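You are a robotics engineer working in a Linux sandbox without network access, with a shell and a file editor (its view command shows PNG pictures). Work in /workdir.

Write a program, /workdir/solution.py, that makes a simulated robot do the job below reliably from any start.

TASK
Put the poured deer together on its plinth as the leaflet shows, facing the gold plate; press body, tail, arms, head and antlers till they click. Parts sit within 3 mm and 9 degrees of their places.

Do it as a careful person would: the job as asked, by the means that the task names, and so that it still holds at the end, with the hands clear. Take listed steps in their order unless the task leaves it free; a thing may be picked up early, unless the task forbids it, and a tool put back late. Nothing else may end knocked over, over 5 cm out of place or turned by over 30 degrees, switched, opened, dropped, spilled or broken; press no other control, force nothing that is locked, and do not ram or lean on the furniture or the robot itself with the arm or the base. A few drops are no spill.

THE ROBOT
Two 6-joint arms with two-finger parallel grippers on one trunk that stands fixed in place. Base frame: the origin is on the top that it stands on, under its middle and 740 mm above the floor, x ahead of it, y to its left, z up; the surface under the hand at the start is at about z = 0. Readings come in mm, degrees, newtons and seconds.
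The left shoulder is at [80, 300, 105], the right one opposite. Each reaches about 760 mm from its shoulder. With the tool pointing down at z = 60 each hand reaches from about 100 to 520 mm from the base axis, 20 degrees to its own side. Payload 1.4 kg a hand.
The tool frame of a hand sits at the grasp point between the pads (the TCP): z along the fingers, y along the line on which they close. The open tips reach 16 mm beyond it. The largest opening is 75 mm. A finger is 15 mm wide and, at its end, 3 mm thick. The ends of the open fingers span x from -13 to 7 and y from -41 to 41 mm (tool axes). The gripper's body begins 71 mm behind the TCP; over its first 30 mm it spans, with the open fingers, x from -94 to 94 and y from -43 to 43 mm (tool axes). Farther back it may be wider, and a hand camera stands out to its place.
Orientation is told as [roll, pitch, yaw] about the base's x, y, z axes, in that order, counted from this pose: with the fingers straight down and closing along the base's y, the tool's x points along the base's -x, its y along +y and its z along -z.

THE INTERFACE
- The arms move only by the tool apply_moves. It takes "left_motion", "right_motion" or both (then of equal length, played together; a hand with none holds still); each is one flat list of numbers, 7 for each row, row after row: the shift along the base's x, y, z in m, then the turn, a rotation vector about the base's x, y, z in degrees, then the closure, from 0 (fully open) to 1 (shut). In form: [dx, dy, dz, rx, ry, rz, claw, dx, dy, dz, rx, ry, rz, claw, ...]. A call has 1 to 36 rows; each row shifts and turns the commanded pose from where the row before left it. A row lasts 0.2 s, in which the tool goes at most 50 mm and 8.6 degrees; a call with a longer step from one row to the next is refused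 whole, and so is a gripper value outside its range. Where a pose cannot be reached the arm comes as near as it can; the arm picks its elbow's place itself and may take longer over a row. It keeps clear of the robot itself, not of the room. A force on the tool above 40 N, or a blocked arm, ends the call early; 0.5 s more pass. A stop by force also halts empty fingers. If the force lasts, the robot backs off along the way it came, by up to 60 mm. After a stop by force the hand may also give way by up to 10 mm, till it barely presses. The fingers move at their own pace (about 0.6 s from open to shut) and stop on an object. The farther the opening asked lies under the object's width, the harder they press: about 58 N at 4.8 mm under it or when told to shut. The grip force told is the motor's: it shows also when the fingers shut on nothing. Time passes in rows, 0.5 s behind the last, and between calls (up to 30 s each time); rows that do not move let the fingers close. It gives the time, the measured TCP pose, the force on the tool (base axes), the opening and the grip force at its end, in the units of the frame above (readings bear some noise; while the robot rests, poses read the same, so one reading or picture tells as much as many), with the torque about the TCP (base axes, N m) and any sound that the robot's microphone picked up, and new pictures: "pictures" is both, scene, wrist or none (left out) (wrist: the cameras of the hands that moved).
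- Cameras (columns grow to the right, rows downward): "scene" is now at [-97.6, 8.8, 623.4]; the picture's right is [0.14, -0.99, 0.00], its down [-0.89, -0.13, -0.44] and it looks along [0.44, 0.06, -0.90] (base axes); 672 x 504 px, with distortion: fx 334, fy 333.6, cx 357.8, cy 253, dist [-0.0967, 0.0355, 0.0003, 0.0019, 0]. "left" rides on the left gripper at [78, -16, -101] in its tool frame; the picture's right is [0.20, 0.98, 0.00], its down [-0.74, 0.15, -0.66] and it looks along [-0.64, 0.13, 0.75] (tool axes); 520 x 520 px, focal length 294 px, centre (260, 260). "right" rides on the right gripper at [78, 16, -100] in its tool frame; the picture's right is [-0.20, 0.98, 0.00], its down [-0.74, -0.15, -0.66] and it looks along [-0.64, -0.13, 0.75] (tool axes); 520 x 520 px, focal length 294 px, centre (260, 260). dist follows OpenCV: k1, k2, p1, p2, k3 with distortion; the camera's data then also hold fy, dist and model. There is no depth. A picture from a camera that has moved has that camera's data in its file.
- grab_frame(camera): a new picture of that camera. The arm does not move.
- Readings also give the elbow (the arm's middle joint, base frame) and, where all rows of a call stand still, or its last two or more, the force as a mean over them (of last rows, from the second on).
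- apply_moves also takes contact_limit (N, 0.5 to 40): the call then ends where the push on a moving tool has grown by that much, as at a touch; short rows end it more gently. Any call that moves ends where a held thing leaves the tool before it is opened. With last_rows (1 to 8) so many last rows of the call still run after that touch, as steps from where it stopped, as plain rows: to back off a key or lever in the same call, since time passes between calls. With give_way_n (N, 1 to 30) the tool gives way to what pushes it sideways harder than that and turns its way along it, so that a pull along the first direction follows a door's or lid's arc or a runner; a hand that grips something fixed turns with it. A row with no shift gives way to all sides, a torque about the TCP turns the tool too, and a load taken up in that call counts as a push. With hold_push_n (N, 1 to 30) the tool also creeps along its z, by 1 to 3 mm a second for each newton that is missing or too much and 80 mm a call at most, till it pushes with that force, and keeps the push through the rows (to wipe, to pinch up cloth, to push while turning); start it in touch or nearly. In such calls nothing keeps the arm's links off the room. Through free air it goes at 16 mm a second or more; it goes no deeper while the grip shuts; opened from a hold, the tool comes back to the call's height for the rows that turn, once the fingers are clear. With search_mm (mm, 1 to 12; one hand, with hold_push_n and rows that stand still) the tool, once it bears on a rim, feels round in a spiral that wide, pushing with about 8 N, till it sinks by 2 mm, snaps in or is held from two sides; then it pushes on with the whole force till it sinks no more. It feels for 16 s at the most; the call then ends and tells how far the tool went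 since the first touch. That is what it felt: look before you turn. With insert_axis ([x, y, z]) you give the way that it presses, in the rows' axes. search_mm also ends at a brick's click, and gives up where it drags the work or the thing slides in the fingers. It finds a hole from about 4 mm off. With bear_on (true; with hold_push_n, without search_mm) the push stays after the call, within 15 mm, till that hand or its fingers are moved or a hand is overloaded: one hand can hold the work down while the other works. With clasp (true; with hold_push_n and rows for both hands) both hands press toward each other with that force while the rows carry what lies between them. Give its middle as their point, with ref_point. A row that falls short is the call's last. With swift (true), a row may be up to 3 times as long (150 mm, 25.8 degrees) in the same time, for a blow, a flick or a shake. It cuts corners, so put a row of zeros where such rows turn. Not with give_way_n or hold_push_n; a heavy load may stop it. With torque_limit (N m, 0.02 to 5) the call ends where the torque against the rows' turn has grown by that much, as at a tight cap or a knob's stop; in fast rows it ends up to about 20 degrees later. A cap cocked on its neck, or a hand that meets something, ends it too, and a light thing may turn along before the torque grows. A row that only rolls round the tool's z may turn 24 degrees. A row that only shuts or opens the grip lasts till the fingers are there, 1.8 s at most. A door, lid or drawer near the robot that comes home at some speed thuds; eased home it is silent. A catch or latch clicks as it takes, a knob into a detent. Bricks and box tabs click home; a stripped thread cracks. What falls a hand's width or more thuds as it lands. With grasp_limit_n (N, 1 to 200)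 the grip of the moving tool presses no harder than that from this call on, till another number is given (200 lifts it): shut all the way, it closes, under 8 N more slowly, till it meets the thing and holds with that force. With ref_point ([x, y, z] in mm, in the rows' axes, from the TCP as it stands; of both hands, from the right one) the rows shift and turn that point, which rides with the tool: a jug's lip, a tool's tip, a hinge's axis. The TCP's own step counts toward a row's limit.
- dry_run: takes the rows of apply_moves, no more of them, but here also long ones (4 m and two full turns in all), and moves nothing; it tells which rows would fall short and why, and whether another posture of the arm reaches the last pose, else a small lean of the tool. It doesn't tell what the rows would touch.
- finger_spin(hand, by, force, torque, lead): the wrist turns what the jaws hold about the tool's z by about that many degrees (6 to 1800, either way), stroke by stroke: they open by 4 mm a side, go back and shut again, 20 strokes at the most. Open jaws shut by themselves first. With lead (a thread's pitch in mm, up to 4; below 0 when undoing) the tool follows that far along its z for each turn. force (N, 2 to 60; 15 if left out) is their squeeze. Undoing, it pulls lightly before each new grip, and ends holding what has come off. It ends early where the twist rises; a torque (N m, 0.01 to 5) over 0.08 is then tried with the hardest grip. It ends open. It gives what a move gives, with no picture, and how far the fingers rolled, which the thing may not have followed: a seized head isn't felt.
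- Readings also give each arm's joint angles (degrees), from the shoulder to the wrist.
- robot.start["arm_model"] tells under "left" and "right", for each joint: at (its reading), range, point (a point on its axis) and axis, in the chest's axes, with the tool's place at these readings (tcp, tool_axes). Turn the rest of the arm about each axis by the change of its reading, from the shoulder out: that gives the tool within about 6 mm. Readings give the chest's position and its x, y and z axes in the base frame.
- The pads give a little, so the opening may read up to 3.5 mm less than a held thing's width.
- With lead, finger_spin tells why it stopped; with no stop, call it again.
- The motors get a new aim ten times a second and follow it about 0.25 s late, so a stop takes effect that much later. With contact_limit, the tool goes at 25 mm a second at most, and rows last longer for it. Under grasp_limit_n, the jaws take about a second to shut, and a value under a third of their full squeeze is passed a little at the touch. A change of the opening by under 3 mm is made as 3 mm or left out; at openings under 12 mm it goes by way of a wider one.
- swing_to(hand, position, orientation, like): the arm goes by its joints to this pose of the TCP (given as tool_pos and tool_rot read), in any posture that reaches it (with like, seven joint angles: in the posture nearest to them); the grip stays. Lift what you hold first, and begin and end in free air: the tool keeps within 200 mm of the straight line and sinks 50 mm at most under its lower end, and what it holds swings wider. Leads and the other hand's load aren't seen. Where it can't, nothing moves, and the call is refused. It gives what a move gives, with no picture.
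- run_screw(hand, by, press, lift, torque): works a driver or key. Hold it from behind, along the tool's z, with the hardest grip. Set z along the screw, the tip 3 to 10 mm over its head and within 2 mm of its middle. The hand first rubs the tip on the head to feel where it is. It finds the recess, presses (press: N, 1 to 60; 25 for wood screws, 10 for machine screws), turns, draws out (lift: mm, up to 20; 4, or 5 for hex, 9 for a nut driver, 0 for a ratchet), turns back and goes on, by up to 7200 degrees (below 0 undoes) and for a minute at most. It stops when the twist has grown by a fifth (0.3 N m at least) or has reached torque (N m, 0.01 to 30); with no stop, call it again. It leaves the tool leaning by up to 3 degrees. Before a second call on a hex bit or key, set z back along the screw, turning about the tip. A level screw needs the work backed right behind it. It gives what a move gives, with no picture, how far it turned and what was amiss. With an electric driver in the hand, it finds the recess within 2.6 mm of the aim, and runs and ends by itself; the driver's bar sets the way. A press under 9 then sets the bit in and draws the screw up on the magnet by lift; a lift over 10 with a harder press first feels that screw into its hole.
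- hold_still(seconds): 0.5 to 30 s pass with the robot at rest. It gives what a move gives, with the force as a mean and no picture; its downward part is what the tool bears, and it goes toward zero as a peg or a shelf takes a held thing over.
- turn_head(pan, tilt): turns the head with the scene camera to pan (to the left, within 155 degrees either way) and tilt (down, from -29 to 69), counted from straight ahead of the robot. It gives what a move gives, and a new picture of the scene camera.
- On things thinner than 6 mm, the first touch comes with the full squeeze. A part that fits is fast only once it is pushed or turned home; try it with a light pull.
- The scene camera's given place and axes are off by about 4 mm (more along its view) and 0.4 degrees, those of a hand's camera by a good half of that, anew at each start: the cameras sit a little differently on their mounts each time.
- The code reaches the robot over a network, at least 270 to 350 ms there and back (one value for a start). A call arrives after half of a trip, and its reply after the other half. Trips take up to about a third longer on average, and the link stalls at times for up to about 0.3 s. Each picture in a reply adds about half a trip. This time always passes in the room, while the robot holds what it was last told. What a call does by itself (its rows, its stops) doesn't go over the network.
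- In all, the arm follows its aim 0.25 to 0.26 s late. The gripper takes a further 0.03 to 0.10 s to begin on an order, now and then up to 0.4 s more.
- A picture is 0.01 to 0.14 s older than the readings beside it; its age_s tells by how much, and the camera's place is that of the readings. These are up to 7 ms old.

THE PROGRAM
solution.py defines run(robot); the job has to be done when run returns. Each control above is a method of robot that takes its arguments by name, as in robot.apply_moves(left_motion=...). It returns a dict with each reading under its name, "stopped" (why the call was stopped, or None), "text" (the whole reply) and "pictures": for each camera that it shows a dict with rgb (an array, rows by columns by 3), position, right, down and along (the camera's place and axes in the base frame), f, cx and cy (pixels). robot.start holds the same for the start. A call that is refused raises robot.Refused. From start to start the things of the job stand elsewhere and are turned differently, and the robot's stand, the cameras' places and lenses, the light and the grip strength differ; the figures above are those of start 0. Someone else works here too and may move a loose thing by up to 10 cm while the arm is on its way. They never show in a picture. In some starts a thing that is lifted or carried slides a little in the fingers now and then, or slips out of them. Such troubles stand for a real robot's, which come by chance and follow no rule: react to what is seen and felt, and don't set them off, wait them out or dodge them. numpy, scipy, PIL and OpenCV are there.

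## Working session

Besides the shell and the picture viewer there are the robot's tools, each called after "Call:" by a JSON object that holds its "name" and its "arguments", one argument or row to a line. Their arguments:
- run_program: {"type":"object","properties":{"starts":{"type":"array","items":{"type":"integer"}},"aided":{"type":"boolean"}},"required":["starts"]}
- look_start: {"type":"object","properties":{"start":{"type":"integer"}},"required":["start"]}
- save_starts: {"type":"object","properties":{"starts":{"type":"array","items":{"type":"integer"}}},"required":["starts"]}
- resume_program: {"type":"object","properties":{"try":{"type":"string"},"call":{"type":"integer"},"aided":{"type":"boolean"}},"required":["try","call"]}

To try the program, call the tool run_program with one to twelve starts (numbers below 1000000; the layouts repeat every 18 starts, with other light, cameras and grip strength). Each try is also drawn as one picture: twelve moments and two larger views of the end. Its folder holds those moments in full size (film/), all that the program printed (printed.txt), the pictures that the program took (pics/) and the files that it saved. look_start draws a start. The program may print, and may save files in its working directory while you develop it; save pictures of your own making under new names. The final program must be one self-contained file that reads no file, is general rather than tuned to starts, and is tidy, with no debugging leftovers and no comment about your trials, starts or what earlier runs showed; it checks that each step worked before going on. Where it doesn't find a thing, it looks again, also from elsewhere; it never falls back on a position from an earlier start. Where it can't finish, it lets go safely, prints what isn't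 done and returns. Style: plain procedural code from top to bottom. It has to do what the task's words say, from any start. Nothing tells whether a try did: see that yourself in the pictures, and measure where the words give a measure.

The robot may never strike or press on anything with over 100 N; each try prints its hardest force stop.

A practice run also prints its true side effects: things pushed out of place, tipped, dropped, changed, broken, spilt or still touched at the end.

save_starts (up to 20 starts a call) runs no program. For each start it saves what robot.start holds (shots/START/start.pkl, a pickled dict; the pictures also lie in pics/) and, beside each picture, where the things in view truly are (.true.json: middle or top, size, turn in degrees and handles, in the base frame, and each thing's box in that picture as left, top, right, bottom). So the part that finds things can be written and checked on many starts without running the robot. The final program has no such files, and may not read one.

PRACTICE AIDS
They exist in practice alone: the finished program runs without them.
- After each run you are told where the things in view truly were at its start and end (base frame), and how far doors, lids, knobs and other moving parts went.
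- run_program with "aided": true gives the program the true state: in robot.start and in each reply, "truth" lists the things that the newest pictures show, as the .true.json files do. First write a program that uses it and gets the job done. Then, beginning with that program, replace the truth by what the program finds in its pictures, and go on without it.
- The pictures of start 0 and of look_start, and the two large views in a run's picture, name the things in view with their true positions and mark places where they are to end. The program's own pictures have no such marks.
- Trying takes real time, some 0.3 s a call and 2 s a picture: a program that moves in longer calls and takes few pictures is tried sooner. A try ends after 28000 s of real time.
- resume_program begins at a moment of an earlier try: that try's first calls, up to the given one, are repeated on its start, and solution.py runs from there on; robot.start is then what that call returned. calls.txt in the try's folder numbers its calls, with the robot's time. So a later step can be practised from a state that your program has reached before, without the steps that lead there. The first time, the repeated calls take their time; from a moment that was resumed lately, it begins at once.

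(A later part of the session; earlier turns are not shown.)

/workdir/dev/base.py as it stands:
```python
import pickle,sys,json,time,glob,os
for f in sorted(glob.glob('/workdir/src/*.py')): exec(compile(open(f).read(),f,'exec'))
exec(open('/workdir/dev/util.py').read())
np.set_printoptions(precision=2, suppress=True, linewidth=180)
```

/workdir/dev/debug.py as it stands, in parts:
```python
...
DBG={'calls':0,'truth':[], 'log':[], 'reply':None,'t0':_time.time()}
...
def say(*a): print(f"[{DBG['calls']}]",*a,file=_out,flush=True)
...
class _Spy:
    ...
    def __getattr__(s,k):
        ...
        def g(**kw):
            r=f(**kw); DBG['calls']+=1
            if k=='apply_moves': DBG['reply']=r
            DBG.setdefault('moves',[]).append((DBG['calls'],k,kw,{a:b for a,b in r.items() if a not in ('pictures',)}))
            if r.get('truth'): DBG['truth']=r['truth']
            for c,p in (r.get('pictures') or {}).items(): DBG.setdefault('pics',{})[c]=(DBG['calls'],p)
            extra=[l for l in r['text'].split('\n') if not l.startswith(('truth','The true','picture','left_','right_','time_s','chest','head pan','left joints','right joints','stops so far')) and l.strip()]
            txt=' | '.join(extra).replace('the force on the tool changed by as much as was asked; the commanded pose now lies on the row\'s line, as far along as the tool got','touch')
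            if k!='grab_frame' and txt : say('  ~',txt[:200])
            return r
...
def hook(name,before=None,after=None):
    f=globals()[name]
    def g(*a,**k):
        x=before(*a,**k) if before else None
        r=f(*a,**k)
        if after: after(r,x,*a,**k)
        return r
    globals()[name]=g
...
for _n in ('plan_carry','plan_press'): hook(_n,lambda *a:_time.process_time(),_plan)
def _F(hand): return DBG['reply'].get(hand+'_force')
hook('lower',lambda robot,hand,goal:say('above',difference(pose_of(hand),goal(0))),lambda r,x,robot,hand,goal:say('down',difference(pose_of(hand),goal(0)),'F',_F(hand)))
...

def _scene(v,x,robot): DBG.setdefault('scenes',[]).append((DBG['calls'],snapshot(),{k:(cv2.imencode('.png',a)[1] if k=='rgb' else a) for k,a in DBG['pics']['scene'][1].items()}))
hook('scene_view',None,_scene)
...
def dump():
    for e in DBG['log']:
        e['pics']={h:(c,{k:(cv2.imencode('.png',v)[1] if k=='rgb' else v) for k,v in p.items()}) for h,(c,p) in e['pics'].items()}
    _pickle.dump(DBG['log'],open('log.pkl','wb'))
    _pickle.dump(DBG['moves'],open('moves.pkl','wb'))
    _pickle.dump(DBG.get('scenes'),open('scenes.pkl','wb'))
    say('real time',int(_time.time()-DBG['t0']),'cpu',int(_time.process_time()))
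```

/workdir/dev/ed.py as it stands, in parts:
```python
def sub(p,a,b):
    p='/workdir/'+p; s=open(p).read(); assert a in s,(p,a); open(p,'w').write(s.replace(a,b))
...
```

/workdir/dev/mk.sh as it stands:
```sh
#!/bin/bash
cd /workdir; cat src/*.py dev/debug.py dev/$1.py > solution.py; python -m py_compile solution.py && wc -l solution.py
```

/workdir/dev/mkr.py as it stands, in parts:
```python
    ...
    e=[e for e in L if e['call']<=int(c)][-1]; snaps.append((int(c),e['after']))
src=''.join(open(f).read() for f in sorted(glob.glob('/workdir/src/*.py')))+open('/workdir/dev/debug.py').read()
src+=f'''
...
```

```bash
cd /workdir; python - <<'E'
exec(open('/workdir/dev/ed.py').read())
sub('dev/debug.py',"for c,p in (r.get('pictures') or {}).items(): DBG.setdefault('pics',{})[c]=(DBG['calls'],p)",
"for c,p in (r.get('pictures') or {}).items(): DBG.setdefault('pics',{})[c]=(DBG['calls'],{a:(cv2.imencode('.png',b)[1] if a=='rgb' else b) for a,b in p.items()})")
sub('dev/debug.py',"{k:(cv2.imencode('.png',a)[1] if k=='rgb' else a) for k,a in DBG['pics']['scene'][1].items()}","DBG['pics']['scene'][1]")
sub('dev/debug.py',"""    for e in DBG['log']:
        e['pics']={h:(c,{k:(cv2.imencode('.png',v)[1] if k=='rgb' else v) for k,v in p.items()}) for h,(c,p) in e['pics'].items()}
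""","")
sub('dev/debug.py',"def _F(hand)","hook('plan_shove',None,lambda p,x,name,shunned:say('plan_shove',name,p and (p['hand'],p['shift'],round(p['cost'],1))))\ndef _F(hand)")
sub('dev/debug.py',"'cpu',int(_time.process_time()))","'cpu',int(_time.process_time()),'MB',__import__('resource').getrusage(0).ru_maxrss//1024)")
E
cat src/60_plans.py; grep -n "cov" src/40_belief.py | head -20; cat /tmp/sim1.txt
```

```text
# ---------------------------------------------------------------- choosing how to bring a part

BACK_OFF, FINGER_GAP, LIFT, FIRM_PUSH = 28, 3.5, 15, 32
SHOVE, SHOVING_WIDTH = 65, 5
TOLLS = {None: 5.0, "rack": 8.0, "hand": 6.0}
GOOD_ENOUGH = (6.5, 12, 16, 20, 23)  # costs under which no wider search for a plan is worth while


def room_at(hand, q):
    return joint_room(q - arm_error(hand)[ZEROS])


def tightness(room, gap):
    """The cost of working with so many degrees to the joints' stops and so many mm to other things."""
    costs = np.maximum(12 - room, 0) ** 2 / 40 + 4 * np.maximum(3.5 - room, 0)
    costs = costs + np.maximum(4 - gap, 0) ** 2 / 5 + 12 * np.maximum(0.5 - gap, 0)
    return np.where((room > -1) & (gap > -0.8), costs, np.inf)


def crowding(hand, balls):
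    """The cost of coming so near to the robot's own parts, the other arm being parked, that it may not go there."""
    balls = np.concatenate([balls[:, :ON_FINGERS:6], balls[:, ON_FINGERS:]], 1)
    gap = np.minimum(gaps_to_fixtures(hand, balls), gaps_to_links(balls, other(hand), PARKED[None]))
    return np.where(gap > -25, np.maximum(5 - gap, 0) ** 2 / 35, np.inf)


def lift_for(name):
    """How far a part has to be lifted to come free."""
    return MOUTH[kind_of(name)] + 6 if things[name]["on"] in things else LIFT


def grounded(name):
    """A part's pose; where it lies on the table, without the error in its height."""
    lowest = apply(pose_of(name), SHAPES[name]["corners"])[:, 2].min()
    return raised(pose_of(name), -lowest if lowest < 2.5 else 0)


def stance_costs(hand, name, poses, grasps, widths, lift, wanted=True):
    """What it costs to take or leave a part at each of the poses with each wanted grasp; inf where that can't be done."""
    costs = np.full((len(poses), len(grasps)), np.inf)
    T = np.array(poses)[:, None] @ grasps[None]
    lowest = T[..., 2, 3] + 15 * T[..., 2, 2] - np.abs(T[..., 2, 1]) * (widths / 2 + FINGER_GAP)
    k, g = np.nonzero((T[..., 2, 2] < 0.1) & (lowest > 1) & wanted)
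    T = T[k, g]
    q = np.stack([joints_at(hand, S) for S in (T, raised(T, lift), backed(T, BACK_OFF / 2), backed(T, BACK_OFF))], 1)
    room, gap, crowd, around = room_at(hand, q).min(1), np.full(len(T), 25.0), np.zeros(len(T)), poses_without(name)
    for station, finger_gap in ((0, FINGER_GAP), (1, 0), (2, FINGER_GAP), (3, FINGER_GAP), (0, 0)):
        left = np.flatnonzero(np.isfinite(tightness(room, gap) + crowd))
        for some in (left[i:i + 2000] for i in range(0, len(left), 2000)):
            balls = padded(arm_balls(hand, q[some, station], widths[g[some]] + 2 * finger_gap))
            gap[some] = np.minimum(gap[some], gaps_to_things(balls, around, 8))
            crowd[some] = np.maximum(crowd[some], crowding(hand, balls))
    costs[k, g] = tightness(room, gap) + crowd + (np.degrees(np.arccos(np.clip(-T[:, 2, 2], -1, 1))) / 45) ** 2
    return costs


def pressing_costs(hand, name, grasps):
    """What speaks against pressing a part home with each grasp: an arm that can't bear it, or a pinch far from the peg."""
    q, point = joints_at(hand, pose_of(PLACES[name][0]) @ PLACES[name][1] @ grasps), np.linalg.inv(grasps)[:, :3, 3]
    bent = q + np.clip(0.8 * FIRM_PUSH * push_torques(hand, q, point) / JOINT_SPRINGS, -MOST_LAG, MOST_LAG)
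    hindered = crowding(hand, padded(arm_balls(hand, bent, 20))) + np.maximum(3 - room_at(hand, bent), 0) / 2
    aside = np.linalg.norm((grasps @ (-1.5, 0, 9, 1))[:, :2], axis=1)
    return np.maximum(FIRM_PUSH - hardest_push(hand, q, point), 0) / 3 + np.minimum(hindered, 10) + np.maximum(aside - 12, 0)


def final_costs(hand, name, grasps, widths, early=True):
    """The poses on its host in which a part may be let go (early: before it clicks), and what each costs with each grasp."""
    (host, pose), kind = PLACES[name], kind_of(name)
    poses = [pose @ standing(0, 0, 0, yaw) for yaw in range(0, 360 if kind == "leg" else 1, 15)]
    if early and kind != "leg":
        poses.append(raised(pose, CATCH.get(kind, 2.5)))
    costs = stance_costs(hand, name, [pose_of(host) @ pose for pose in poses], grasps, widths, MOUTH[kind] + 6)
    if kind in CATCH:
        possible = np.flatnonzero(np.isfinite(costs[0]))
        costs[0, possible] += pressing_costs(hand, name, grasps[possible]) if len(possible) else 0
    if kind != "leg":
        costs[1:] += 2.5
    return poses, costs


def space_around(name, spots):
    """How far each of the spots [n, 3] is from the other things and from the arms' feet."""
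    gaps = np.min([distance_to(thing, apply(inverse(pose), spots)) for thing, pose in poses_without(name).items()], axis=0)
    return np.minimum(gaps, np.hypot(spots[:, 0] - 60, np.abs(spots[:, 1]) - 300) - 70)


def free_spots(name):
    """Clear spots on the table: one between the arms and one before each."""
    grid = np.array(list(product(range(150, 440, 15), range(-390, 400, 15), [20])), float)
    gaps = space_around(name, grid)
    needed = np.abs(SHAPES[name]["corners"][:, :2]).max() + 15
    spots = [np.argmax(np.minimum(gaps, needed + 50) - 0.25 * np.linalg.norm(grid[:, :2] - wish, axis=1))
             for wish in ((240, 0), (300, 200), (300, -200))]
    return [grid[i, :2] for i in dict.fromkeys(spots) if gaps[i] > needed]


def waiting_poses(name):
    """Where a part can be put down for a new grasp: pairs of a carrier and a pose on it."""
    ups = {"arm": RESTS["arm"], "antler": RESTS["antler"], "tail": []}.get(kind_of(name), [UP])
    if "lay" in things[name] and all(angle_between(things[name]["lay"], up) > 20 for up in ups):
        ups = [*ups, things[name]["lay"]]
    poses = [(None, standing(*spot, 0, yaw) @ rest_pose(name, up))
             for up in ups for spot in free_spots(name) for yaw in range(0, 360, min(20 * len(ups), 40))]
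    if kind_of(name) in PEGGED:
        poses += [("rack", pose) for pose in free_posts(name)]
    return poses


def passing_costs(giver, grasps, widths, giving, taking):
    """What it costs to pass a part from each of the grasps giving to each of the grasps taking, as far as the hands go."""
    costs = np.full((len(giving), len(taking)), np.inf)
    between = np.linalg.inv(grasps[giving])[:, None] @ grasps[taking][None]
    a, b = np.nonzero(between[..., 2, 2] < 0.5)
    shut = padded(hand_balls(other(giver), 0))
    spread = hand_balls(other(giver), 1) - hand_balls(other(giver), 0)
    gap = np.full(len(a), 25.0)
    for giver_back, taker_back in ((0, 0), (0, 14), (14, 0)):
        left = np.flatnonzero(gap > 1.5)
        for some in (left[i:i + 2000] for i in range(0, len(left), 2000)):
            T = raised(backed(between[a[some], b[some]], taker_back), giver_back)
            balls = shut + (widths[taking[b[some]], None, None] + 2 * FINGER_GAP * (giver_back == 0)) * spread
            gap[some] = np.minimum(gap[some], gaps_to_hand(carried(T, balls), widths[giving[a[some]]] + 2 * FINGER_GAP * (giver_back > 0)))
    costs[a, b] = np.where(gap > 1.5, tightness(90, gap - 1), np.inf)
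    return costs


@cache
def meeting_candidates():
    chance, T = np.random.default_rng(0), np.tile(np.eye(4), (20000, 1, 1))
    T[:, :3, :3] = Rotation.random(len(T), random_state=chance).as_matrix()
    T[:, :3, 3] = chance.uniform((170, -200, 70), (480, 200, 300), (len(T), 3))
    return T


def meeting_pose(name, giver, holds, widths):
    """A pose of the part at which both hands can work freely; holds and widths are the giver's, then the taker's."""
    poses, room = meeting_candidates(), np.full(len(meeting_candidates()), 25.0)
    pair = list(zip((giver, other(giver)), holds, widths))
    for (hand, grasp, _), back in product(pair, (0, 45)):
        room = np.minimum(room, room_at(hand, joints_at(hand, backed(poses @ grasp, back))))
        poses, room = poses[room > 6], room[room > 6]
    poses, room = poses[:600], room[:600]
    if not len(poses):
        return None
    gap, around = np.full(len(poses), 30.0), poses_without(name)
    for (hand, grasp, width), (partner, its_grasp, its_width) in (pair, pair[::-1]):
        for back in (0, 45):
            balls = padded(arm_balls(hand, joints_at(hand, backed(poses @ grasp, back)), width + 2 * FINGER_GAP))
            apart = gaps_to_arm(balls[:, -12:], partner, joints_at(partner, poses @ its_grasp), its_width)
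            gap = np.minimum.reduce([gap, gaps_to_things(balls, around, 30), gaps_to_fixtures(hand, balls), apart + 10])
    over = np.min([np.linalg.norm(poses[:, :2, 3] - pose[:2, 3], axis=1) for pose in around.values()], axis=0)
    costs = np.where(gap > 12, -room / 8 - gap / 12 + poses[:, 2, 3] / 120 - np.minimum(over, 90) / 90, np.inf)
    return poses[costs.argmin()] if np.isfinite(costs.min()) else None


def cheapest(costs, count):
    order = np.argsort(costs)[:count]
    return order[np.isfinite(costs[order])]


def shunning_costs(hand, grasps, shunned):
    """Grasps that are like those of plans that failed cost more."""
    turns = [np.linalg.norm((grasps - plan["grasp"])[:, :3, :3], axis=(1, 2)) for plan in shunned if plan["hand"] == hand and "width" in plan]
    return sum(4.0 * np.exp(-(turned_by / 0.7) ** 2) for turned_by in turns)


def misfit(name, pose=None):
    """How far a part is from its place: mm aside, mm too high, and degrees."""
    pose = pose_of(name) if pose is None else pose
    step = difference(pose, pose_of(PLACES[name][0]) @ PLACES[name][1])
    angle = angle_between(pose[:3, 2], UP) if kind_of(name) == "leg" else np.linalg.norm(step[3:])
    return np.hypot(*step[:2]), step[2], angle


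def sits_in_place(name):
    """Tells whether a part is so far in its place that it would stay there, at its catch if it has one."""
    if PLACES[name][0] not in things:
        return False
    aside, high, angle = misfit(name)
    return aside < 3 and -3 < high < CATCH.get(kind_of(name), 2) + 2.6 and angle < 15


def plan_press(name, shunned):
    """The best hand and grasp for pressing home a part that stands in its place."""
    grasps, widths, dislike = grasps_of(name)
    costs = np.array([stance_costs(hand, name, [pose_of(name)], grasps, widths, -misfit(name)[1])[0] + dislike
                      + 2 * pressing_costs(hand, name, grasps) + shunning_costs(hand, grasps, shunned) for hand in HANDS])
    side, number = np.unravel_index(costs.argmin(), costs.shape)
    if np.isfinite(costs.min()):
        return {"hand": HANDS[side], "grasp": grasps[number], "width": widths[number], "cost": costs.min()}
    return None


@lru_cache(maxsize=2)
def passing_table(name, giver):
    """What passing a part costs, by the taker's grasp and the giver's, as far as worked out. The last grasp is the held one."""
    return np.full((len(grasps_of(name)[0]) + 1,) * 2, np.nan, np.float32)


def fill_passing_table(name, giver, grasps, widths, giving, taking):
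    table = passing_table(name, giver)
    giving = giving[np.isnan(table[np.ix_(taking, giving)]).any(0)]
    for some in (giving[i:i + 200] for i in range(0, len(giving), 200)):
        cells = np.ix_(taking, some)
        table[cells] = np.fmax(table[cells], passing_costs(giver, grasps, widths, some, taking).T)


def move_costs(ends, stays, tolls, passes, dislike):
    """For each hand, move and grasp: what it costs to bring the part home by way of that move.

    The moves are, in this order: to the ends of the way, to the stops on it, and into each grasp of the other hand.
    Also gives what the rest costs for a hand that takes a grasp.
    """
    costs = ends
    for _ in range(5):
        ahead = {hand: costs[hand].min(0) + dislike[hand] for hand in HANDS}
        after = np.min([(stays[hand] + ahead[hand]).min(1) for hand in HANDS], axis=0) + tolls
        passed = {hand: passes[hand] + (ahead[other(hand)][:, None] + TOLLS["hand"]).astype(np.float32) for hand in HANDS}
        costs = {hand: np.vstack([ends[hand], stays[hand] + after[:, None], np.fmin(passed[hand], np.inf)], dtype=np.float32) for hand in HANDS}
    return costs, {hand: costs[hand].min(0) + dislike[hand] for hand in HANDS}


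def best_start(costs):
    """The hand and the number of the grasp that cost least."""
    hand = min(HANDS, key=lambda hand: costs[hand].min())
    return hand, costs[hand].argmin()


def plan_carry(name, shunned):
    """The cheapest way to bring a part to its place. Gives its first carry: hand, grasp, and where the part goes next."""
    grasps, widths, dislike = grasps_of(name)
    holder, stops = things[name]["on"], waiting_poses(name)
    grasps, widths = np.concatenate([grasps, [inverse(things[name]["pose"])]]), np.r_[widths, things[name].get("width", 0)]
    dislike = {hand: np.r_[dislike, np.inf] + shunning_costs(hand, grasps, shunned) for hand in HANDS}
    start, ends, stays, passes = {}, {}, {}, {}
    for hand in HANDS:
        if holder in HANDS:
            start[hand] = np.r_[np.full(len(grasps) - 1, np.inf), 0 if hand == holder else np.inf]
        else:
            start[hand] = stance_costs(hand, name, [grounded(name)], grasps, widths, lift_for(name))[0] + dislike[hand]
        finals, ends[hand] = final_costs(hand, name, grasps, widths)
        ends[hand] += shunning_costs(hand, grasps, shunned)
        stays[hand], passes[hand] = np.full((len(stops), len(grasps)), np.inf), passing_table(name, hand)
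        passes[hand][:, -1] = np.nan
    moves = [(PLACES[name][0], pose) for pose in finals] + stops
    tolls, depth, plan = np.array([TOLLS[on] for on, _ in stops]), 0, None

    for _ in range(40):
        costs, ahead = move_costs(ends, stays, tolls, passes, dislike)
        totals = {hand: start[hand] + costs[hand].min(0) for hand in HANDS}
        least = min(total.min() for total in totals.values())
        if depth < len(GOOD_ENOUGH) and least > GOOD_ENOUGH[depth]:
            for hand in HANDS:
                if depth < 2:
                    wanted = np.isfinite(start[hand]) | np.isfinite(ahead[hand]) | (depth > 0)
                    stays[hand] = stance_costs(hand, name, [pose_of(on) @ pose for on, pose in stops], grasps, widths, LIFT, wanted)
                if depth > 0:
                    takers = cheapest(ahead[other(hand)], 40 if depth < 3 else 300)
                    fill_passing_table(name, hand, grasps, widths, np.arange(len(grasps) - 1), takers)
                fill_passing_table(name, hand, grasps, widths, cheapest(start[hand], 80), cheapest(ahead[other(hand)], 400))
            depth += 1
            continue
        if not np.isfinite(least):
            break
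        (hand, number), way = best_start(totals), []
        while len(way) < 6:
            move = costs[hand][:, number].argmin()
            way.append({"hand": hand, "grasp": grasps[number], "width": widths[number], "cost": least})
            if move < len(moves):
                way[-1].update(to=moves[move][0], pose=moves[move][1])
                if move < len(finals):
                    return way[0]
                hand, number = best_start({each: stays[each][move - len(finals)] + ahead[each] for each in HANDS})
                continue
            pair = [number, move - len(moves)]
            meeting = meeting_pose(name, hand, grasps[pair], widths[pair])
            if meeting is None:
                alike = [np.linalg.norm((grasps - grasps[g])[:, :3, :3], axis=(1, 2)) < 0.35 for g in pair]
                passes[hand][np.ix_(alike[1], alike[0])] = np.inf
                break
            hand, number = other(hand), pair[1]
            way[-1].update(to=hand, pose=meeting, hold=grasps[number], span=widths[number])
    return None


def shoving_cost(name, pose, shift):
    """What speaks against pushing a part by a shift: things in its way, and a new place that is cramped or far off."""
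    points, end = apply(pose, skin(name)[::12]), middle_of(name, pose) + shift
    gaps = [space_around(name, points + share * shift).min() for share in np.linspace(0, 1, 7)]
    far = min(np.linalg.norm((end - arm_base(hand))[:2]) for hand in HANDS)
    return max(min(gaps[0], 4) - min(gaps), 0) + (max(70 - gaps[-1], 0) + max(far - 360, 0) + max(170 - end[0], 0)) / 6


def shoving_poses(name, pose, ahead, chance):
    """Poses of the tool in a part's frame, with the fingertips just behind it as it goes ahead, and what speaks against each."""
    middle, R = middle_of(name, pose), Rotation.random(12000, random_state=chance).as_matrix()
    back, aside, high = chance.uniform((0, -8, 0), (55, 8, 1), (len(R), 3)).T
    T = np.tile(np.eye(4), (len(R), 1, 1))
    T[:, :3, :3], T[:, :3, 3] = R, middle - back[:, None] * ahead + aside[:, None] * np.cross(UP, ahead) - R @ FINGERTIPS[:3]
    T[:, 2, 3] += 4 + high * (1.7 * middle[2] - 4) - middle[2]
    fit, fingers = np.flatnonzero(R[:, 2, 2] < -0.15), hand_balls("left", SHOVING_WIDTH + 2 * FINGER_GAP)[:ON_FINGERS]
    for S, least, most in ((T, 3, 8), (frame(16 * ahead) @ T, -99, -1.5), (backed(T, BACK_OFF / 2), 3, 99), (backed(T, BACK_OFF), 3, 99)):
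        balls = carried(inverse(pose) @ S[fit], fingers)
        gaps = (distance_to(name, balls[..., :3].reshape(-1, 3)).reshape(-1, ON_FINGERS) - balls[..., 3]).min(1)
        fit = fit[(least < gaps) & (gaps < most)]
    return inverse(pose) @ T[fit], (2 * np.abs(R[:, :, 1] @ ahead) + np.abs(aside) / 5 + 3 * np.abs(high - 0.35))[fit]


def plan_shove(name, shunned):
    """The best way to push a part that can't be taken hold of to a better place, or None."""
    pose, chance, best = grounded(name), np.random.default_rng(len(shunned)), {"cost": np.inf}
    for ahead in sorted(ring(0, 1, n=18), key=lambda ahead: shoving_cost(name, pose, SHOVE * ahead)):
        least = shoving_cost(name, pose, SHOVE * ahead) + sum(3 * max(plan["shift"] @ ahead / SHOVE, 0) for plan in shunned if "shift" in plan)
        if least > best["cost"]:
            continue
        grasps, dislike = shoving_poses(name, pose, ahead, chance)
        stations = [frame(share * SHOVE * ahead) @ pose for share in (0, 0.33, 0.67, 1)]
        for hand in HANDS if len(grasps) else ():
            costs = least + dislike + stance_costs(hand, name, stations, grasps, np.full(len(grasps), SHOVING_WIDTH), 5).max(0)
            if costs.min() < best["cost"]:
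                best = {"hand": hand, "grasp": grasps[costs.argmin()], "shift": SHOVE * ahead, "cost": costs.min()}
    return best if "hand" in best else None


def assembly_cost(plinth):
    """What it would cost to bring home the parts that are hard to reach, with the plinth at that pose."""
    as_they_are, cost = dict(things), 0
    things["plinth"] = {"on": None, "pose": plinth}
    for name, (host, pose) in PLACES.items():
        if kind_of(name) in CATCH:
            grasps, widths, dislike = grasps_of(name)
            cost += min(20, *((final_costs(hand, name, grasps, widths, early=False)[1] + dislike).min() for hand in HANDS))
        things[name] = {"on": host, "pose": pose}
    things.clear()
    things.update(as_they_are)
    return cost


def plan_plinth():
    """Where the arms can hardly build on the plinth as it stands: a carry that shifts and turns it a little. Else None."""
    grasps, widths, _ = grasps_of("plinth")
    start, around = pose_of("plinth"), poses_without("plinth")
    rim = np.c_[ring(8, 53), np.zeros(48)]
    least_gap = min(gaps_to_things(carried(start[None], rim + (0, 0, 22, 0)), around, 30)[0], 20)
    taking = {hand: stance_costs(hand, "plinth", [start], grasps, widths, LIFT)[0] for hand in HANDS}
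    best, least = None, assembly_cost(start) - 6
    for angle, yaw in product(range(0, 360, 45), (-22, 0, 22)) if least > 8 else ():
        pose = frame(about(2, angle) @ (38, 0, 0)) @ start @ standing(0, 0, 0, yaw)
        if gaps_to_things(carried(pose[None], rim + (0, 0, 22, 0)), around, 30)[0] < least_gap:
            continue
        costs = np.array([taking[hand] + stance_costs(hand, "plinth", [pose], grasps, widths, LIFT)[0] for hand in HANDS])
        cost = assembly_cost(pose) + costs.min() / 2 if np.isfinite(costs.min()) else np.inf
        if cost < least:
            side, number = np.unravel_index(costs.argmin(), costs.shape)
            best, least = {"hand": HANDS[side], "grasp": grasps[number], "width": widths[number], "to": None, "pose": pose}, cost
    return best
19:    belief["mean"], belief["cov"] = np.zeros(len(slots)), np.eye(len(slots))
27:        belief["cov"][slot, slot] = ARM_DOUBT ** 2
127:    belief["mean"][slot] = belief["cov"][slot] = belief["cov"][:, slot] = 0
128:    belief["cov"][slot, slot] = np.square(doubt)
133:    belief["cov"][slot, slot] += np.square(doubt)
142:    belief["cov"][slot] *= kept
143:    belief["cov"][:, slot] *= kept
144:    belief["cov"][slot, slot] += (1 - kept ** 2) * ARM_DOUBT[WOBBLE] ** 2
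177:    mean, cov = prior
179:    root = np.linalg.cholesky(cov + 1e-9 * np.eye(len(mean)))
183:    belief["cov"] = gain @ root.T
196:    spread = np.sqrt(np.linalg.eigvalsh(A @ belief["cov"] @ A.T).max())
205:            absorb((belief["mean"], belief["cov"]), [A / 2], [shift / 2])
234:    prior = belief["mean"].copy(), belief["cov"].copy()
245:        belief["mean"], belief["cov"] = prior[0].copy(), prior[1].copy()
0 7 file (1)L14>14|sele (0)L0>0|bo (1)R14>15|ta (1)R0>1|orar (10)L7>R>9|grar (10)R19>L>9|co (3)R14>15|he (5)L23>21|goan (1)R19>21|blan (4)L50>48 29
```

```bash
cd /workdir; ps aux | grep "sim.py" | head -3; cat src/75_looking.py
```

```text
agent    26263  0.0  0.0   4320  2612 ?        S    21:03   0:00 grep sim.py
# ---------------------------------------------------------------- looking

ON_TABLE = ("rack", "plinth", "body", "head", "first leg", "second leg", "collar", "orange arm", "green arm")
IN_RACK = ("gold antler", "blue antler", "tail")
SIGHT, SEEN_WELL, SEEN_CLEARLY, LEAST_MERIT = 330, 0.6, 0.9, 0.33
HELD_DOUBT = np.array([1, 0.4, 1, 2, 3, 2])
POST_DOUBT = np.array([0.5, 0.5, 0.3, 3, 3, 3])
SLID_DOUBT = np.array([4, 0.5, 4, 3, 7, 3])
MOVED_DOUBT = np.array([3, 3, 0, 0, 0, 3])
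FALLEN_DOUBT = np.array([2.5, 2.5, 2.5, 6, 6, 6])
SWEEP = ((430, 120), (300, 380), (560, 380), (130, 130), (130, -130), (300, -380), (560, -380), (430, -120))

backdrop = {}


@cache
def view_candidates(aside):
    """Turns of a camera, each with a downward ray that passes above the fingers in its picture, and a distance factor."""
    chance, count = np.random.default_rng(0), 60000
    R = Rotation.random(count, random_state=chance).as_matrix()
    spots = np.c_[chance.uniform((-0.55, -0.3), (0.55, 0), (count, 2)) * aside + (0, -0.33), np.ones(count)]
    rays = np.einsum("nij,nj->ni", R, spots / np.linalg.norm(spots, axis=1, keepdims=True))
    down = rays[:, 2] < -0.2
    return R[down], rays[down], chance.uniform(1, 1.8, down.sum())


def viewing_joints(hand, point, distance, dislike, subjects=(), partner_at=()):
    """Joint angles at which a hand's camera has a free view of the point, from a direction that is little disliked."""
    R, rays, far = view_candidates(len(partner_at) > 0)
    cameras = np.tile(np.eye(4), (len(rays), 1, 1))
    cameras[:, :3, :3], cameras[:, :3, 3] = R, point - rays * distance * far[:, None]
    tools = cameras @ inverse(hands[hand]["mount"])
    q = joints_at(hand, tools)
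    room, partner = room_at(hand, q), other(hand)
    costs = dislike(rays) + 2.5 * far + np.abs(q - joints_now(hand)).max(1) / 200 - np.minimum(room, 20) / 40
    if not any(map(has_fallen, subjects)):
        costs += np.maximum(ABOVE_ALL - (tools @ FINGERTIPS)[:, 2], 0) / 25
    order = cheapest(np.where(room > 6, costs, np.inf), 2400)
    for some in (order[i:i + 200] for i in range(0, len(order), 200)):
        some = some[free_gaps(hand, q[some], hands[hand]["width"]) > 14]
        if not len(some):
            continue
        balls = padded(arm_balls(hand, q[some], hands[hand]["width"]))
        sight = point - rays[some, None] * np.arange(24, 130, 5)[:, None]
        sight = np.concatenate([sight, np.full(sight.shape[:2] + (1,), 3.0)], -1)
        gaps = gaps_to_things(sight, poses_without(*subjects))
        gaps = np.minimum(gaps, gaps_to_arm(sight, partner, joints_now(partner)[None], hands[partner]["width"]))
        for angles in partner_at:
            for part, margin in ((balls[:, :ON_FINGERS], 26), (balls[:, ON_FINGERS:], 34)):
                gaps = np.minimum(gaps, gaps_to_arm(part, partner, angles[None], hands[partner]["width"] + 2 * FINGER_GAP) - margin)
        if (gaps > 0).any():
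            return q[some[np.argmax(gaps > 0)]]
    return None


def from_above(elevation):
    return lambda rays: ((np.degrees(np.arcsin(-rays[:, 2])) - elevation) / 20) ** 2


def hand_views(robot, *cameras):
    """Pictures of the hands' cameras, taken at rest."""
    reply = play(robot, **{hand + "_motion": row(hand, REST) for hand in cameras}, pictures="wrist")
    arms = {hand: {key: hands[hand][key] for key in ("read", "width")} for hand in HANDS}
    return {hand: {**make_view(reply["pictures"][hand]), "pose": pose_of((hand, "camera")), "hand": hand, "arms": arms} for hand in cameras}


def scene_view(robot):
    """A picture of the head's camera. It tells which pixels have changed, where the backdrop showed the bare table."""
    view = make_view(robot.grab_frame(camera="scene")["pictures"]["scene"])
    view["changed"] = 1
    if backdrop:
        change = np.abs(cv2.GaussianBlur(np.log((view["rgb"] + 0.1) / (backdrop["rgb"] + 0.1)), (0, 0), 1)).max(2)
        view["changed"] = np.maximum(cv2.dilate(np.clip(change / 0.04 - 1, 0, 1), np.ones((3, 3), np.uint8)), 1 - backdrop["open"])
    return view


def table_doubt(name, pose, spread):
    upright = pose[2, 2] > 0.99 and kind_of(name) not in PEGGED
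    return (spread, spread, 0.05, 0.05, 0.05, 6) if upright else (spread, spread, 1.5, 5, 5, 8)


def find_in(view, name, spread=10):
    """Put a thing on the table where the picture's colours best speak for it. Tells whether they do anywhere."""
    for merit, pose in sightings(view, name)[:1]:
        if merit > LEAST_MERIT:
            if name == "rack" and name in things and pose[:3, 0] @ pose_of(name)[:3, 0] < 0:
                pose = pose @ standing(0, 0, 0, 180)
            place_thing(name, None, pose, table_doubt(name, pose, spread))
            return True
    return False


def study(views, names=None):
    """Update the belief from hand pictures.

    Tells for each thing which of its outline points were met. A hidden thing has none, and a missing thing is left out.
    """
    eyes = [view["pose"][:3, 3] for view in views.values()]
    near = [name for name, pose in poses_without("leaflet").items() if np.linalg.norm(eyes - pose[:3, 3], axis=1).min() < SIGHT]
    names = names or near + [hand for hand in views if not held_by(hand)]
    showing = {name for hand, view in views.items() for name, line in seen_outlines(hand, view, names).items() if len(line["pixel"]) > 22}
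    met, seen = take_in(views, names), {name: np.zeros(0) for name in names if name not in showing}
    for (_, name), hits in met.items():
        seen[name] = np.r_[seen.get(name, []), hits]
    return seen


def study_both_ways(views, name):
    """Study pictures; a part whose back is much like its front is also tried turned round."""
    before, trials = copy_of_belief(), []
    for yaw in (0, 180) if name in ("body", "head") else (0,):
        return_to(before)
        things[name]["pose"] = things[name]["pose"] @ standing(0, 0, 0, yaw)
        seen = study(views)
        trials.append((merit_of(seen, name), seen, copy_of_belief()))
    _, seen, after = max(trials, key=lambda trial: trial[0])
    return_to(after)
    return seen


def share_of(seen, name):
    return np.mean(seen[name]) if len(seen.get(name, ())) else 0


def merit_of(seen, name):
    return np.sum(seen.get(name, 0) - SEEN_WELL)


def seen_well(seen, name):
    return share_of(seen, name) > SEEN_WELL


def slid_pose(views, name, seen):
    """A pose between the pads that fits the pictures clearly better than the one that a held part is believed to have, or None."""
    before, pad = copy_of_belief(), frame(PAD_SPOTS[0])
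    best, to_beat, share = None, 1.12 * max(merit_of(seen, name), 0) + 2 * (name in seen), share_of(seen, name)
    for angle in (0,) if name == "tail" else (0, -16, 16, -32, 32, -48, 48):
        if share > SEEN_CLEARLY:
            break
        place_thing(name, things[name]["on"], pad @ frame(R=about(1, angle)) @ inverse(pad) @ things[name]["pose"], SLID_DOUBT)
        seen = study(views, [name])
        if merit_of(seen, name) > to_beat:
            best, to_beat, share = things[name]["pose"], merit_of(seen, name), share_of(seen, name)
        return_to(before)
    return best


def study_with_loads(views):
    """Study pictures, allowing for held parts that have slid in the fingers."""
    loads = [held_by(hand) for hand in views if held_by(hand)]
    for name in loads:
        add_doubt(name, 0.2 * HELD_DOUBT)
    before = copy_of_belief()
    seen = study(views)
    for name in loads:
        pose = slid_pose(views, name, seen)
        if pose is not None:
            return_to(before)
            place_thing(name, things[name]["on"], pose, SLID_DOUBT / 2)
            seen = study(views)
    return seen


def look(robot, *cameras):
    """Take pictures with the hands' cameras and study them."""
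    return study_with_loads(hand_views(robot, *cameras))


def expect(seen, *names):
    """Make sure that things are seen, or are hidden while what carries them is not missing."""
    for name in filter(None, names):
        if name not in seen:
            raise Trouble(f"the {name} is not where it should be")
        if not len(seen[name]) and things[name]["on"] in things:
            expect(seen, things[name]["on"])


def nearer_hand(point):
    return "left" if point[1] > 0 else "right"


def view_of(robot, point, distance, dislike, subjects=()):
    """A picture of the point from a free hand's camera, or None where neither gets a free view."""
    for hand in (nearer_hand(point), other(nearer_hand(point))):
        if held_by(hand):
            continue
        if not held_by(other(hand)):
            park(robot, other(hand))
        q = viewing_joints(hand, point, distance, dislike, subjects)
        if q is not None and route(hand, q) is not None:
            travel(robot, hand, q)
            return hand_views(robot, hand)[hand]
    return None


def close_views(robot, name, elevations):
    """Pictures of where a thing is believed to be at the time, each from another side and from about its elevation."""
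    rays = []
    for elevation in elevations:
        def dislike(options):
            return from_above(elevation)(options) + sum(4 * np.maximum(options @ ray - 0.6, 0) for ray in rays)

        point = middle_of(name, pose_of(name))
        riders = [thing for thing in things if bottom_of(thing) == bottom_of(name)]
        view = view_of(robot, point, {"rack": 270, "plinth": 200}.get(name, 165), dislike, riders)
        if view is None:
            return
        rays.append(unit(point - view["pose"][:3, 3]))
        yield view


def confirm(robot, name):
    """Tells whether a thing is about where it is believed to be."""
    for view in close_views(robot, name, (35, 35)):
        add_doubt(bottom_of(name), MOVED_DOUBT)
        if seen_well(study({view["hand"]: view}), name):
            return True
    return False


def inspect_on_table(robot, name):
    """Look closely at where a thing is believed to be, until two views agree on how it lies. Tells whether they do."""
    for count, view in enumerate(close_views(robot, name, (55,) * 4)):
        before = pose_of(name)
        if not find_in(view, name):
            if count > 0:
                break
        elif seen_well(study_both_ways({view["hand"]: view}, name), name) and lie_alike(name, before, pose_of(name)):
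            return True
    return False


def inspect_in_rack(robot, name):
    """Look from several sides until one post, and one way round in it, clearly fits a part best. Tells whether one does."""
    posts = free_posts(name)
    totals = np.zeros(len(posts))
    for count, view in enumerate(close_views(robot, name, (50, 45, 35, 55))):
        views = {view["hand"]: view}
        study(views, [thing for thing in things if thing != name and bottom_of(thing) == "rack"] + [view["hand"]])
        before = copy_of_belief()
        for number, post in enumerate(posts):
            place_thing(name, "rack", post, POST_DOUBT)
            totals[number] += max(share_of(study(views, [name]), name) - 0.5, 0)
            return_to(before)
        if totals.max() > 0:
            place_thing(name, "rack", posts[totals.argmax()], POST_DOUBT)
            study(views, [name])
        if count > 0 and totals.max() > 0.55 and totals.max() - np.sort(totals)[-2] > 0.3:
            return True
    return False


def inspect(robot, name):
    return inspect_in_rack(robot, name) if things[name]["on"] == "rack" else inspect_on_table(robot, name)


def study_again(before, views, name, pose):
    """Return to an earlier belief, put a part at pose, and study pictures taken since.

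    Gives the share of the part's outline that is met in each, and the part's pose before each camera.
    """
    return_to(before)
    place_thing(name, None, pose, FALLEN_DOUBT)
    shares, poses = [], []
    for view in views:
        for hand in HANDS:
            hands[hand].update(view["arms"][hand])
        shares.append(share_of(study({view["hand"]: view}), name) or 0.35)
        poses.append(inverse(pose_of((view["hand"], "camera"))) @ pose_of(name))
    return np.array(shares), poses


def sockets_for(name):
    """Pairs of a carrier and a pose on it in which a part could stick: its own place, and the rack's free posts."""
    own = [(PLACES[name][0], raised(PLACES[name][1], CATCH.get(kind_of(name), 0)))] if name in PLACES else []
    return own + [("rack", post) for post in (free_posts(name) if kind_of(name) in PEGGED else ())]


def settle_on_pose(before, views, name):
    """Put a fallen part as it fits the pictures best. Gives how well it fits, and its lead over other ways of lying."""
    guesses, trials = sightings_in_space(views, name, middle_of(name, pose_of(name))), []
    middle = middle_of(name, guesses[0][1])
    guesses += [(1.12, pose_of(on) @ pose) for on, pose in sockets_for(name) if np.linalg.norm(middle_of(name, pose_of(on) @ pose) - middle) < 12]
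    for merit, pose in guesses:
        shares, poses = study_again(before, views, name, pose)
        buried = max(-apply(pose_of(name), SHAPES[name]["corners"])[:, 2].min() - 3, 0)
        trials.append((merit + shares.mean() - buried / 30, pose_of(name), shares, poses, copy_of_belief()))
    score, pose, shares, poses, after = max(trials, key=lambda trial: trial[0])
    return_to(after)
    lead = score - max([0] + [trial[0] for trial in trials if not lie_alike(name, pose, trial[1])])
    if name == "collar":
        vote = sum(map(bore_vote, views, poses))
        things[name]["pose"], lead = pose @ (COLLAR_OVER if vote > 0 else np.eye(4)), min(lead, abs(vote) / 8)
    return np.sort(shares)[1:].mean(), lead


def inspect_fallen(robot, name, clue):
    """Look from several sides at where a part may have fallen, until one pose alone fits the pictures. Tells whether one does.

    The clue is the picture that suggests the place, if there is one.
    """
    before, views, fit, middle = copy_of_belief(), [], 0, middle_of(name, pose_of(name))
    points = resting_points(name, middle)
    score = -np.linalg.norm(points - middle, axis=1) / 500
    if clue:
        score += colour_shares({**clue, "evidence": evidence_for(clue, name)}, name, points, 10)

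    def move_to_likeliest():
        near = (score > score.max() - 0.1) & (np.linalg.norm(points - points[score.argmax()], axis=1) < 25)
        things[name]["pose"][:3, 3] += points[near].mean(0) - middle_of(name, pose_of(name))

    move_to_likeliest()
    for view in close_views(robot, name, (55, 45, 30, 50, 25, 40, 25, 50)):
        view["evidence"] = evidence_for(view, name)
        view["shares"] = colour_shares(view, name, points, 2)
        views.append(view)
        score += view["shares"]
        if not fit:
            move_to_likeliest()
        showing = [view for view in views if view["shares"][score.argmax()] > 0.3]
        if len(views) > 2 * len(showing) + 1:
            return False
        if len(showing) > 2 and showing[-1] is view:
            fit, lead = settle_on_pose(before, showing, name)
            if fit < 0.45 or fit > 0.9 - 0.05 * len(showing) and (lead > 0.08 or len(showing) > 5):
                break
    if fit > 0.62:
        lodge(name)
    return fit > 0.62


def lodge(name):
    """Note it if a part has fallen into its place or into a post of the rack; else note how it lies."""
    pose = pose_of(name)
    for on, socket in sockets_for(name):
        if np.linalg.norm(difference(pose, pose_of(on) @ socket) * (1, 1, 1, 0.3, 0.3, 0.3)) < 6 if on == "rack" else sits_in_place(name):
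            place_thing(name, on, inverse(pose_of(on)) @ pose, HELD_DOUBT)
            things[name]["fallen"] = False
            return
    if apply(pose, SHAPES[name]["corners"])[:, 2].min() < 3:
        things[name]["lay"] = pose[2, :3]


def clues(robot, name):
    """Poses on the table near which a loose thing may be, the likeliest first, each with the picture that suggests it."""
    last = pose_of(name) if has_fallen(name) else None
    park(robot, *[hand for hand in HANDS if not held_by(hand)])
    view = scene_view(robot)
    yield from [(pose, view) for merit, pose in sightings(view, name)[:3] if merit > (0 if has_fallen(name) else LEAST_MERIT / 3)]
    if has_fallen(name):
        yield last, None
    elif name in PLACES and backdrop or name in IN_RACK:
        return
    for x, y in SWEEP:
        view = view_of(robot, np.array([x, y, 0.0]), 280, from_above(65), [name])
        yield from [(pose, view) for merit, pose in (sightings(view, name)[:2] if view else ()) if merit > LEAST_MERIT]


def seek(robot, name):
    """Find a loose thing: where it was last seen, then with the head's camera, then with the hands' all over the table."""
    if name in things and not has_fallen(name):
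        if inspect(robot, name):
            return
        if things[name]["on"] == "rack" and not confirm(robot, "rack"):
            seek(robot, "rack")
            if inspect(robot, name):
                return
    last, tried = things.get(name, {}).copy(), []
    for pose, view in clues(robot, name):
        if all(np.linalg.norm(pose[:3, 3] - earlier) > 30 for earlier in tried):
            tried.append(pose[:3, 3].copy())
            place_thing(name, None, pose, table_doubt(name, pose, 10))
            if inspect_fallen(robot, name, view) if has_fallen(name) else inspect(robot, name):
                return
    place_thing(name, last.get("on"), last.get("pose", standing(*SWEEP[0])), FALLEN_DOUBT)
    if name not in PLACES or has_fallen(name):
        raise Trouble(f"the {name} is nowhere to be seen")
    mark_fallen(name)
    seek(robot, name)


def seek_with_load(robot, name):
    seek(robot, name)
    for part in [part for part in things if name == "rack" == things[part]["on"]]:
        seek(robot, part)


def seems_moved(view, name):
    """Tells whether a picture shows the bare table where a thing should be, or the thing clearly better a little way off."""
    evidence, pose = evidence_for(view, name), pose_of(name)
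    gain, area, _ = colour_fit(view, evidence, name, pose, 7)
    near = [seen for merit, seen in (sightings(view, name) if gain < 0.25 * area else ())
            if merit > LEAST_MERIT and 20 < np.linalg.norm((seen - pose)[:3, 3]) < 130]
    return -np.inf < gain < max([0] + [colour_fit(view, evidence, name, seen, 1)[0] for seen in near]) - 0.15 * area


def check_table(robot, lost=None):
    """Find anew the loose things, but for a lost one, that the head's camera does not see in their places."""
    view = scene_view(robot)
    for name in [name for name in ON_TABLE if things[name]["on"] is None and name != lost and seems_moved(view, name)]:
        find_in(view, name)
        seek_with_load(robot, name)


def link_arms(robot):
    """Let both hands' cameras see one thing at the same time, which tells how the arms stand to each other."""
    for name in ("plinth", "head", "body"):
        seek(robot, name)
        for hand in HANDS:
            def dislike(rays):
                return from_above(45)(rays) + 3 * SIDE[hand] * rays[:, 1]

            q = viewing_joints(hand, middle_of(name, pose_of(name)), 220, dislike, [name])
            if q is not None and route(hand, q) is not None:
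                travel(robot, hand, q)
        views, before = hand_views(robot, *HANDS), copy_of_belief()
        if find_in(views["left"], name, 15) and len(take_in(views, [name])) == 2:
            return
        return_to(before)


def survey(robot):
    """Find all the things, first from afar and then from close by."""
    start_belief(robot.start)
    backdrop.clear()
    take_in({hand: make_view(robot.start["pictures"][hand]) for hand in HANDS}, HANDS)
    view = make_view(robot.start["pictures"]["scene"])
    for parked in (False, True):
        place_thing("leaflet", None, sighting_of_leaflet(view)[1], np.zeros(6))
        for name in ON_TABLE:
            find_in(view, name)
        for name in IN_RACK if "rack" in things else ():
            place_thing(name, "rack", likeliest_post(view, name), POST_DOUBT)
        if not parked:
            park(robot, *HANDS)
            things.clear()
            view = scene_view(robot)
    link_arms(robot)
    for name in sorted(ON_TABLE, key=lambda name: pose_of(name)[1, 3] if name in things else np.inf):
        seek(robot, name)
    park(robot, *HANDS)
    view = scene_view(robot)
    for name in IN_RACK:
        things.pop(name, None)
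    for name in IN_RACK:
        place_thing(name, "rack", likeliest_post(view, name), POST_DOUBT)
    for name in IN_RACK:
        seek(robot, name)
    park(robot, *HANDS)
    view = scene_view(robot)
    backdrop.update(rgb=view["rgb"], open=cv2.erode(open_pixels(view, pieces_without("leaflet")), np.ones((9, 9), np.uint8)))
```

```bash
cd /workdir; for i in $(seq 56); do pgrep -f dev/sim.py >/dev/null || break; sleep 10; done; cat /tmp/sim1.txt | cut -c1-230
```

```text
0 7 file (1)L14>14|sele (0)L0>0|bo (1)R14>15|ta (1)R0>1|orar (10)L7>R>9|grar (10)R19>L>9|co (3)R14>15|he (5)L23>21|goan (1)R19>21|blan (4)L50>48 29
1 12 file (0)L0>1|sele (0)L0>0|bo (2)L14>13|ta (11)R14>r13 (2)L29>30|orar (12)R7>L>10|grar (10)R6>L>7|co (2)L7>7|he (2)L9>12|goan (15)L50>R>73|blan (10)R9>r10 (1)L19>19 46
2 17->8 [ 38.   0. -22.] 6s file (0)L0>1|sele (0)L0>0|bo (2)L14>14|ta (10)R0>r1 (2)R29>28|orar (10)R7>L>8|grar (10)R16>84^ pL0(3)|co (5)L14>14|he (5)L0>t1 (0)L9>11|goan (15)R9>r9 (6)L50>50^ pL19(1)|blan (18)R50[31s]>L>t21 (8)R5>L>
3 21->8 [ 27. -27. -22.] 11s file (0)R14>15|sele (0)R0>0|bo (1)L14>16|ta (4)R22>22|orar (11)R16>L>1|grar[58s] (21)L21>R>10^ pL9(2)|co (1)L0>0|he (5)L0>t1 (0)L9>9|goan (11)R14>r15 (1)L19>18|blan (10)R9>r9 (1)L19>21 101
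4 10 file (1)L14>16|sele (0)L0>0|bo (1)L0>0|ta (1)R0>0|orar (10)R7>L>9|grar (12)L6>R>20^ pL9(3)|co (2)L7>7|he (8)R23>22|goan (2)R29>30|blan (16)R0>L>R>30 38
5 8 file (1)L14>14|sele (0)L14>15|bo (1)L0>0|ta (3)R19>19|orar (10)L7>R>19|grar (10)R10>L>10|co (10)L14>t15 (1)L0>0|he (1)L9>9|goan (2)R29>28|blan (11)R9>r10 (2)L29>30 24
6 7 file (0)L0>0|sele (0)L0>0|bo (1)R0>0|ta (3)R19>20|orar (10)L7>R>9|grar (10)R6>L>18|co (2)R7>5|he (1)L19>19|goan (1)R19>20|blan (10)R9>r10 (2)L40>40 34
7 20->9 [ 27. -27.  22.] 10s file (0)L0>0|sele (0)L0>1|bo (1)L14>15|ta (5)L22>20|orar (11)R13>L>2^ pL0(4)|grar (10)R19>L>10|co (8)R0>t2 (2)L7>7|he (1)L9>9|goan (9)L45>43^ pL29(1)|blan (10)R9>r11 (2)L19>18 33
8 8 file (0)L0>0|bo (1)L0>0|ta (0)L0>1|orar (14)L7>R>39^ pL9(2)|grar (11)R14>L>1|co (3)L14>14|he (0)L9>12|goan (1)L19>20|blan (10)R0>r0 (1)L19>20 23
9 17 file (0)R14>14|sele (2)L29>28|bo (1)R14>14|ta (1)R0>0|orar (14)R7>L>39^ pR19(2)|grar (12)L10>R>20^ pL59(12)|co (4)R22>22|he (1)R23>23|goan (2)R19>19|blan (13)R14>r17 (1)R29>30 36
10 10 file (0)L0>1|sele (0)L0>1|bo (4)R29>30|ta (11)R0>r0 (3)L19>19|orar (10)R16>L>10|grar (17)R6>L>29^ pL0(6)|co (2)L7>6|he (0)L15>15|goan[73s] (24)R0>L>t7 (10)R20>L>29|blan (16)R59>L>58^ pL30(1) 142
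```

```bash
cd /workdir; for i in $(seq 56); do pgrep -f dev/sim.py >/dev/null || break; sleep 10; done; tail -n +12 /tmp/sim1.txt | cut -c1-260; grep -c -E "FAIL|LOOP|NOPRESS" /tmp/sim1.txt; dev/mk.sh full
```

```text
11 22->13 [ 27. -27. -22.] 11s file (0)L0>1|sele (0)L0>1|bo (1)L14>14|ta (5)L14>14^ pL0(0)|orar (12)L20>R>39|grar (12)R8>L>0|co (8)R0>t0 (2)L7>7|he (0)L15>14|goan (5)R50>51|blan (15)L70>R>61^ pL29(2) 63
12 7 file (0)L0>1|sele (0)L0>0|bo (1)L14>16|ta (0)R0>0|orar (10)L16>R>10|grar (10)R6>L>9|co (7)R22>21^|he (2)L9>10|goan (1)R19>20|blan (10)R9>r10 (2)L39>41 36
13 11 file (0)L0>0|sele (0)L0>2|bo (3)L0>0|ta (5)R22>21|orar (10)R7>L>9|grar (11)R10>L>19^ pL0(5)|co (2)L7>8|he (0)L11>11|goan (2)L29>31|blan (11)R0>r1 (1)L29>29 23
14 15 file (0)L0>0|sele (0)L0>1|bo (2)L14>15|ta (10)R0>r0 (2)R29>29|orar (10)R7>L>19|grar (12)R10>L>20^ pL9(9)|co (3)L14>14|he (5)L0>t1 (0)L15>14|goan (3)R39>40|blan (17)R50>L>60^ pL29(1) 63
15 9 file (1)R14>14|sele (0)L14>16|bo (4)L29>30|ta (10)R0>r0 (2)R29>31|orar (10)R16>L>21|co (16)R22>t20 (3)R14>15|he (1)R19>20|goan (16)R9>L>R>42|blan (2)R40>40 64
16 11 file (1)R29>28|sele (0)L0>0|bo (1)L14>15|ta (6)R22>22^ pL19(2)|orar (10)L7>R>30|grar (10)R6>L>21|co (3)L14>14|he (1)L19>20|goan (3)R39>38|blan (11)R9>r10 (2)L39>40 17
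17 16 file (0)L14>13|sele (0)L0>0|bo (1)L14>14|ta (11)R0>r0 (3)L19>20|orar (11)R7>L>20^ pL50(8)|grar (10)R10>L>19|co (3)L14>13|he (6)L9>t9 (0)L15>15|goan (12)R14>r15 (2)L29>29|blan (6)L50>50^ pL39(1) 47
0
2874 solution.py
```

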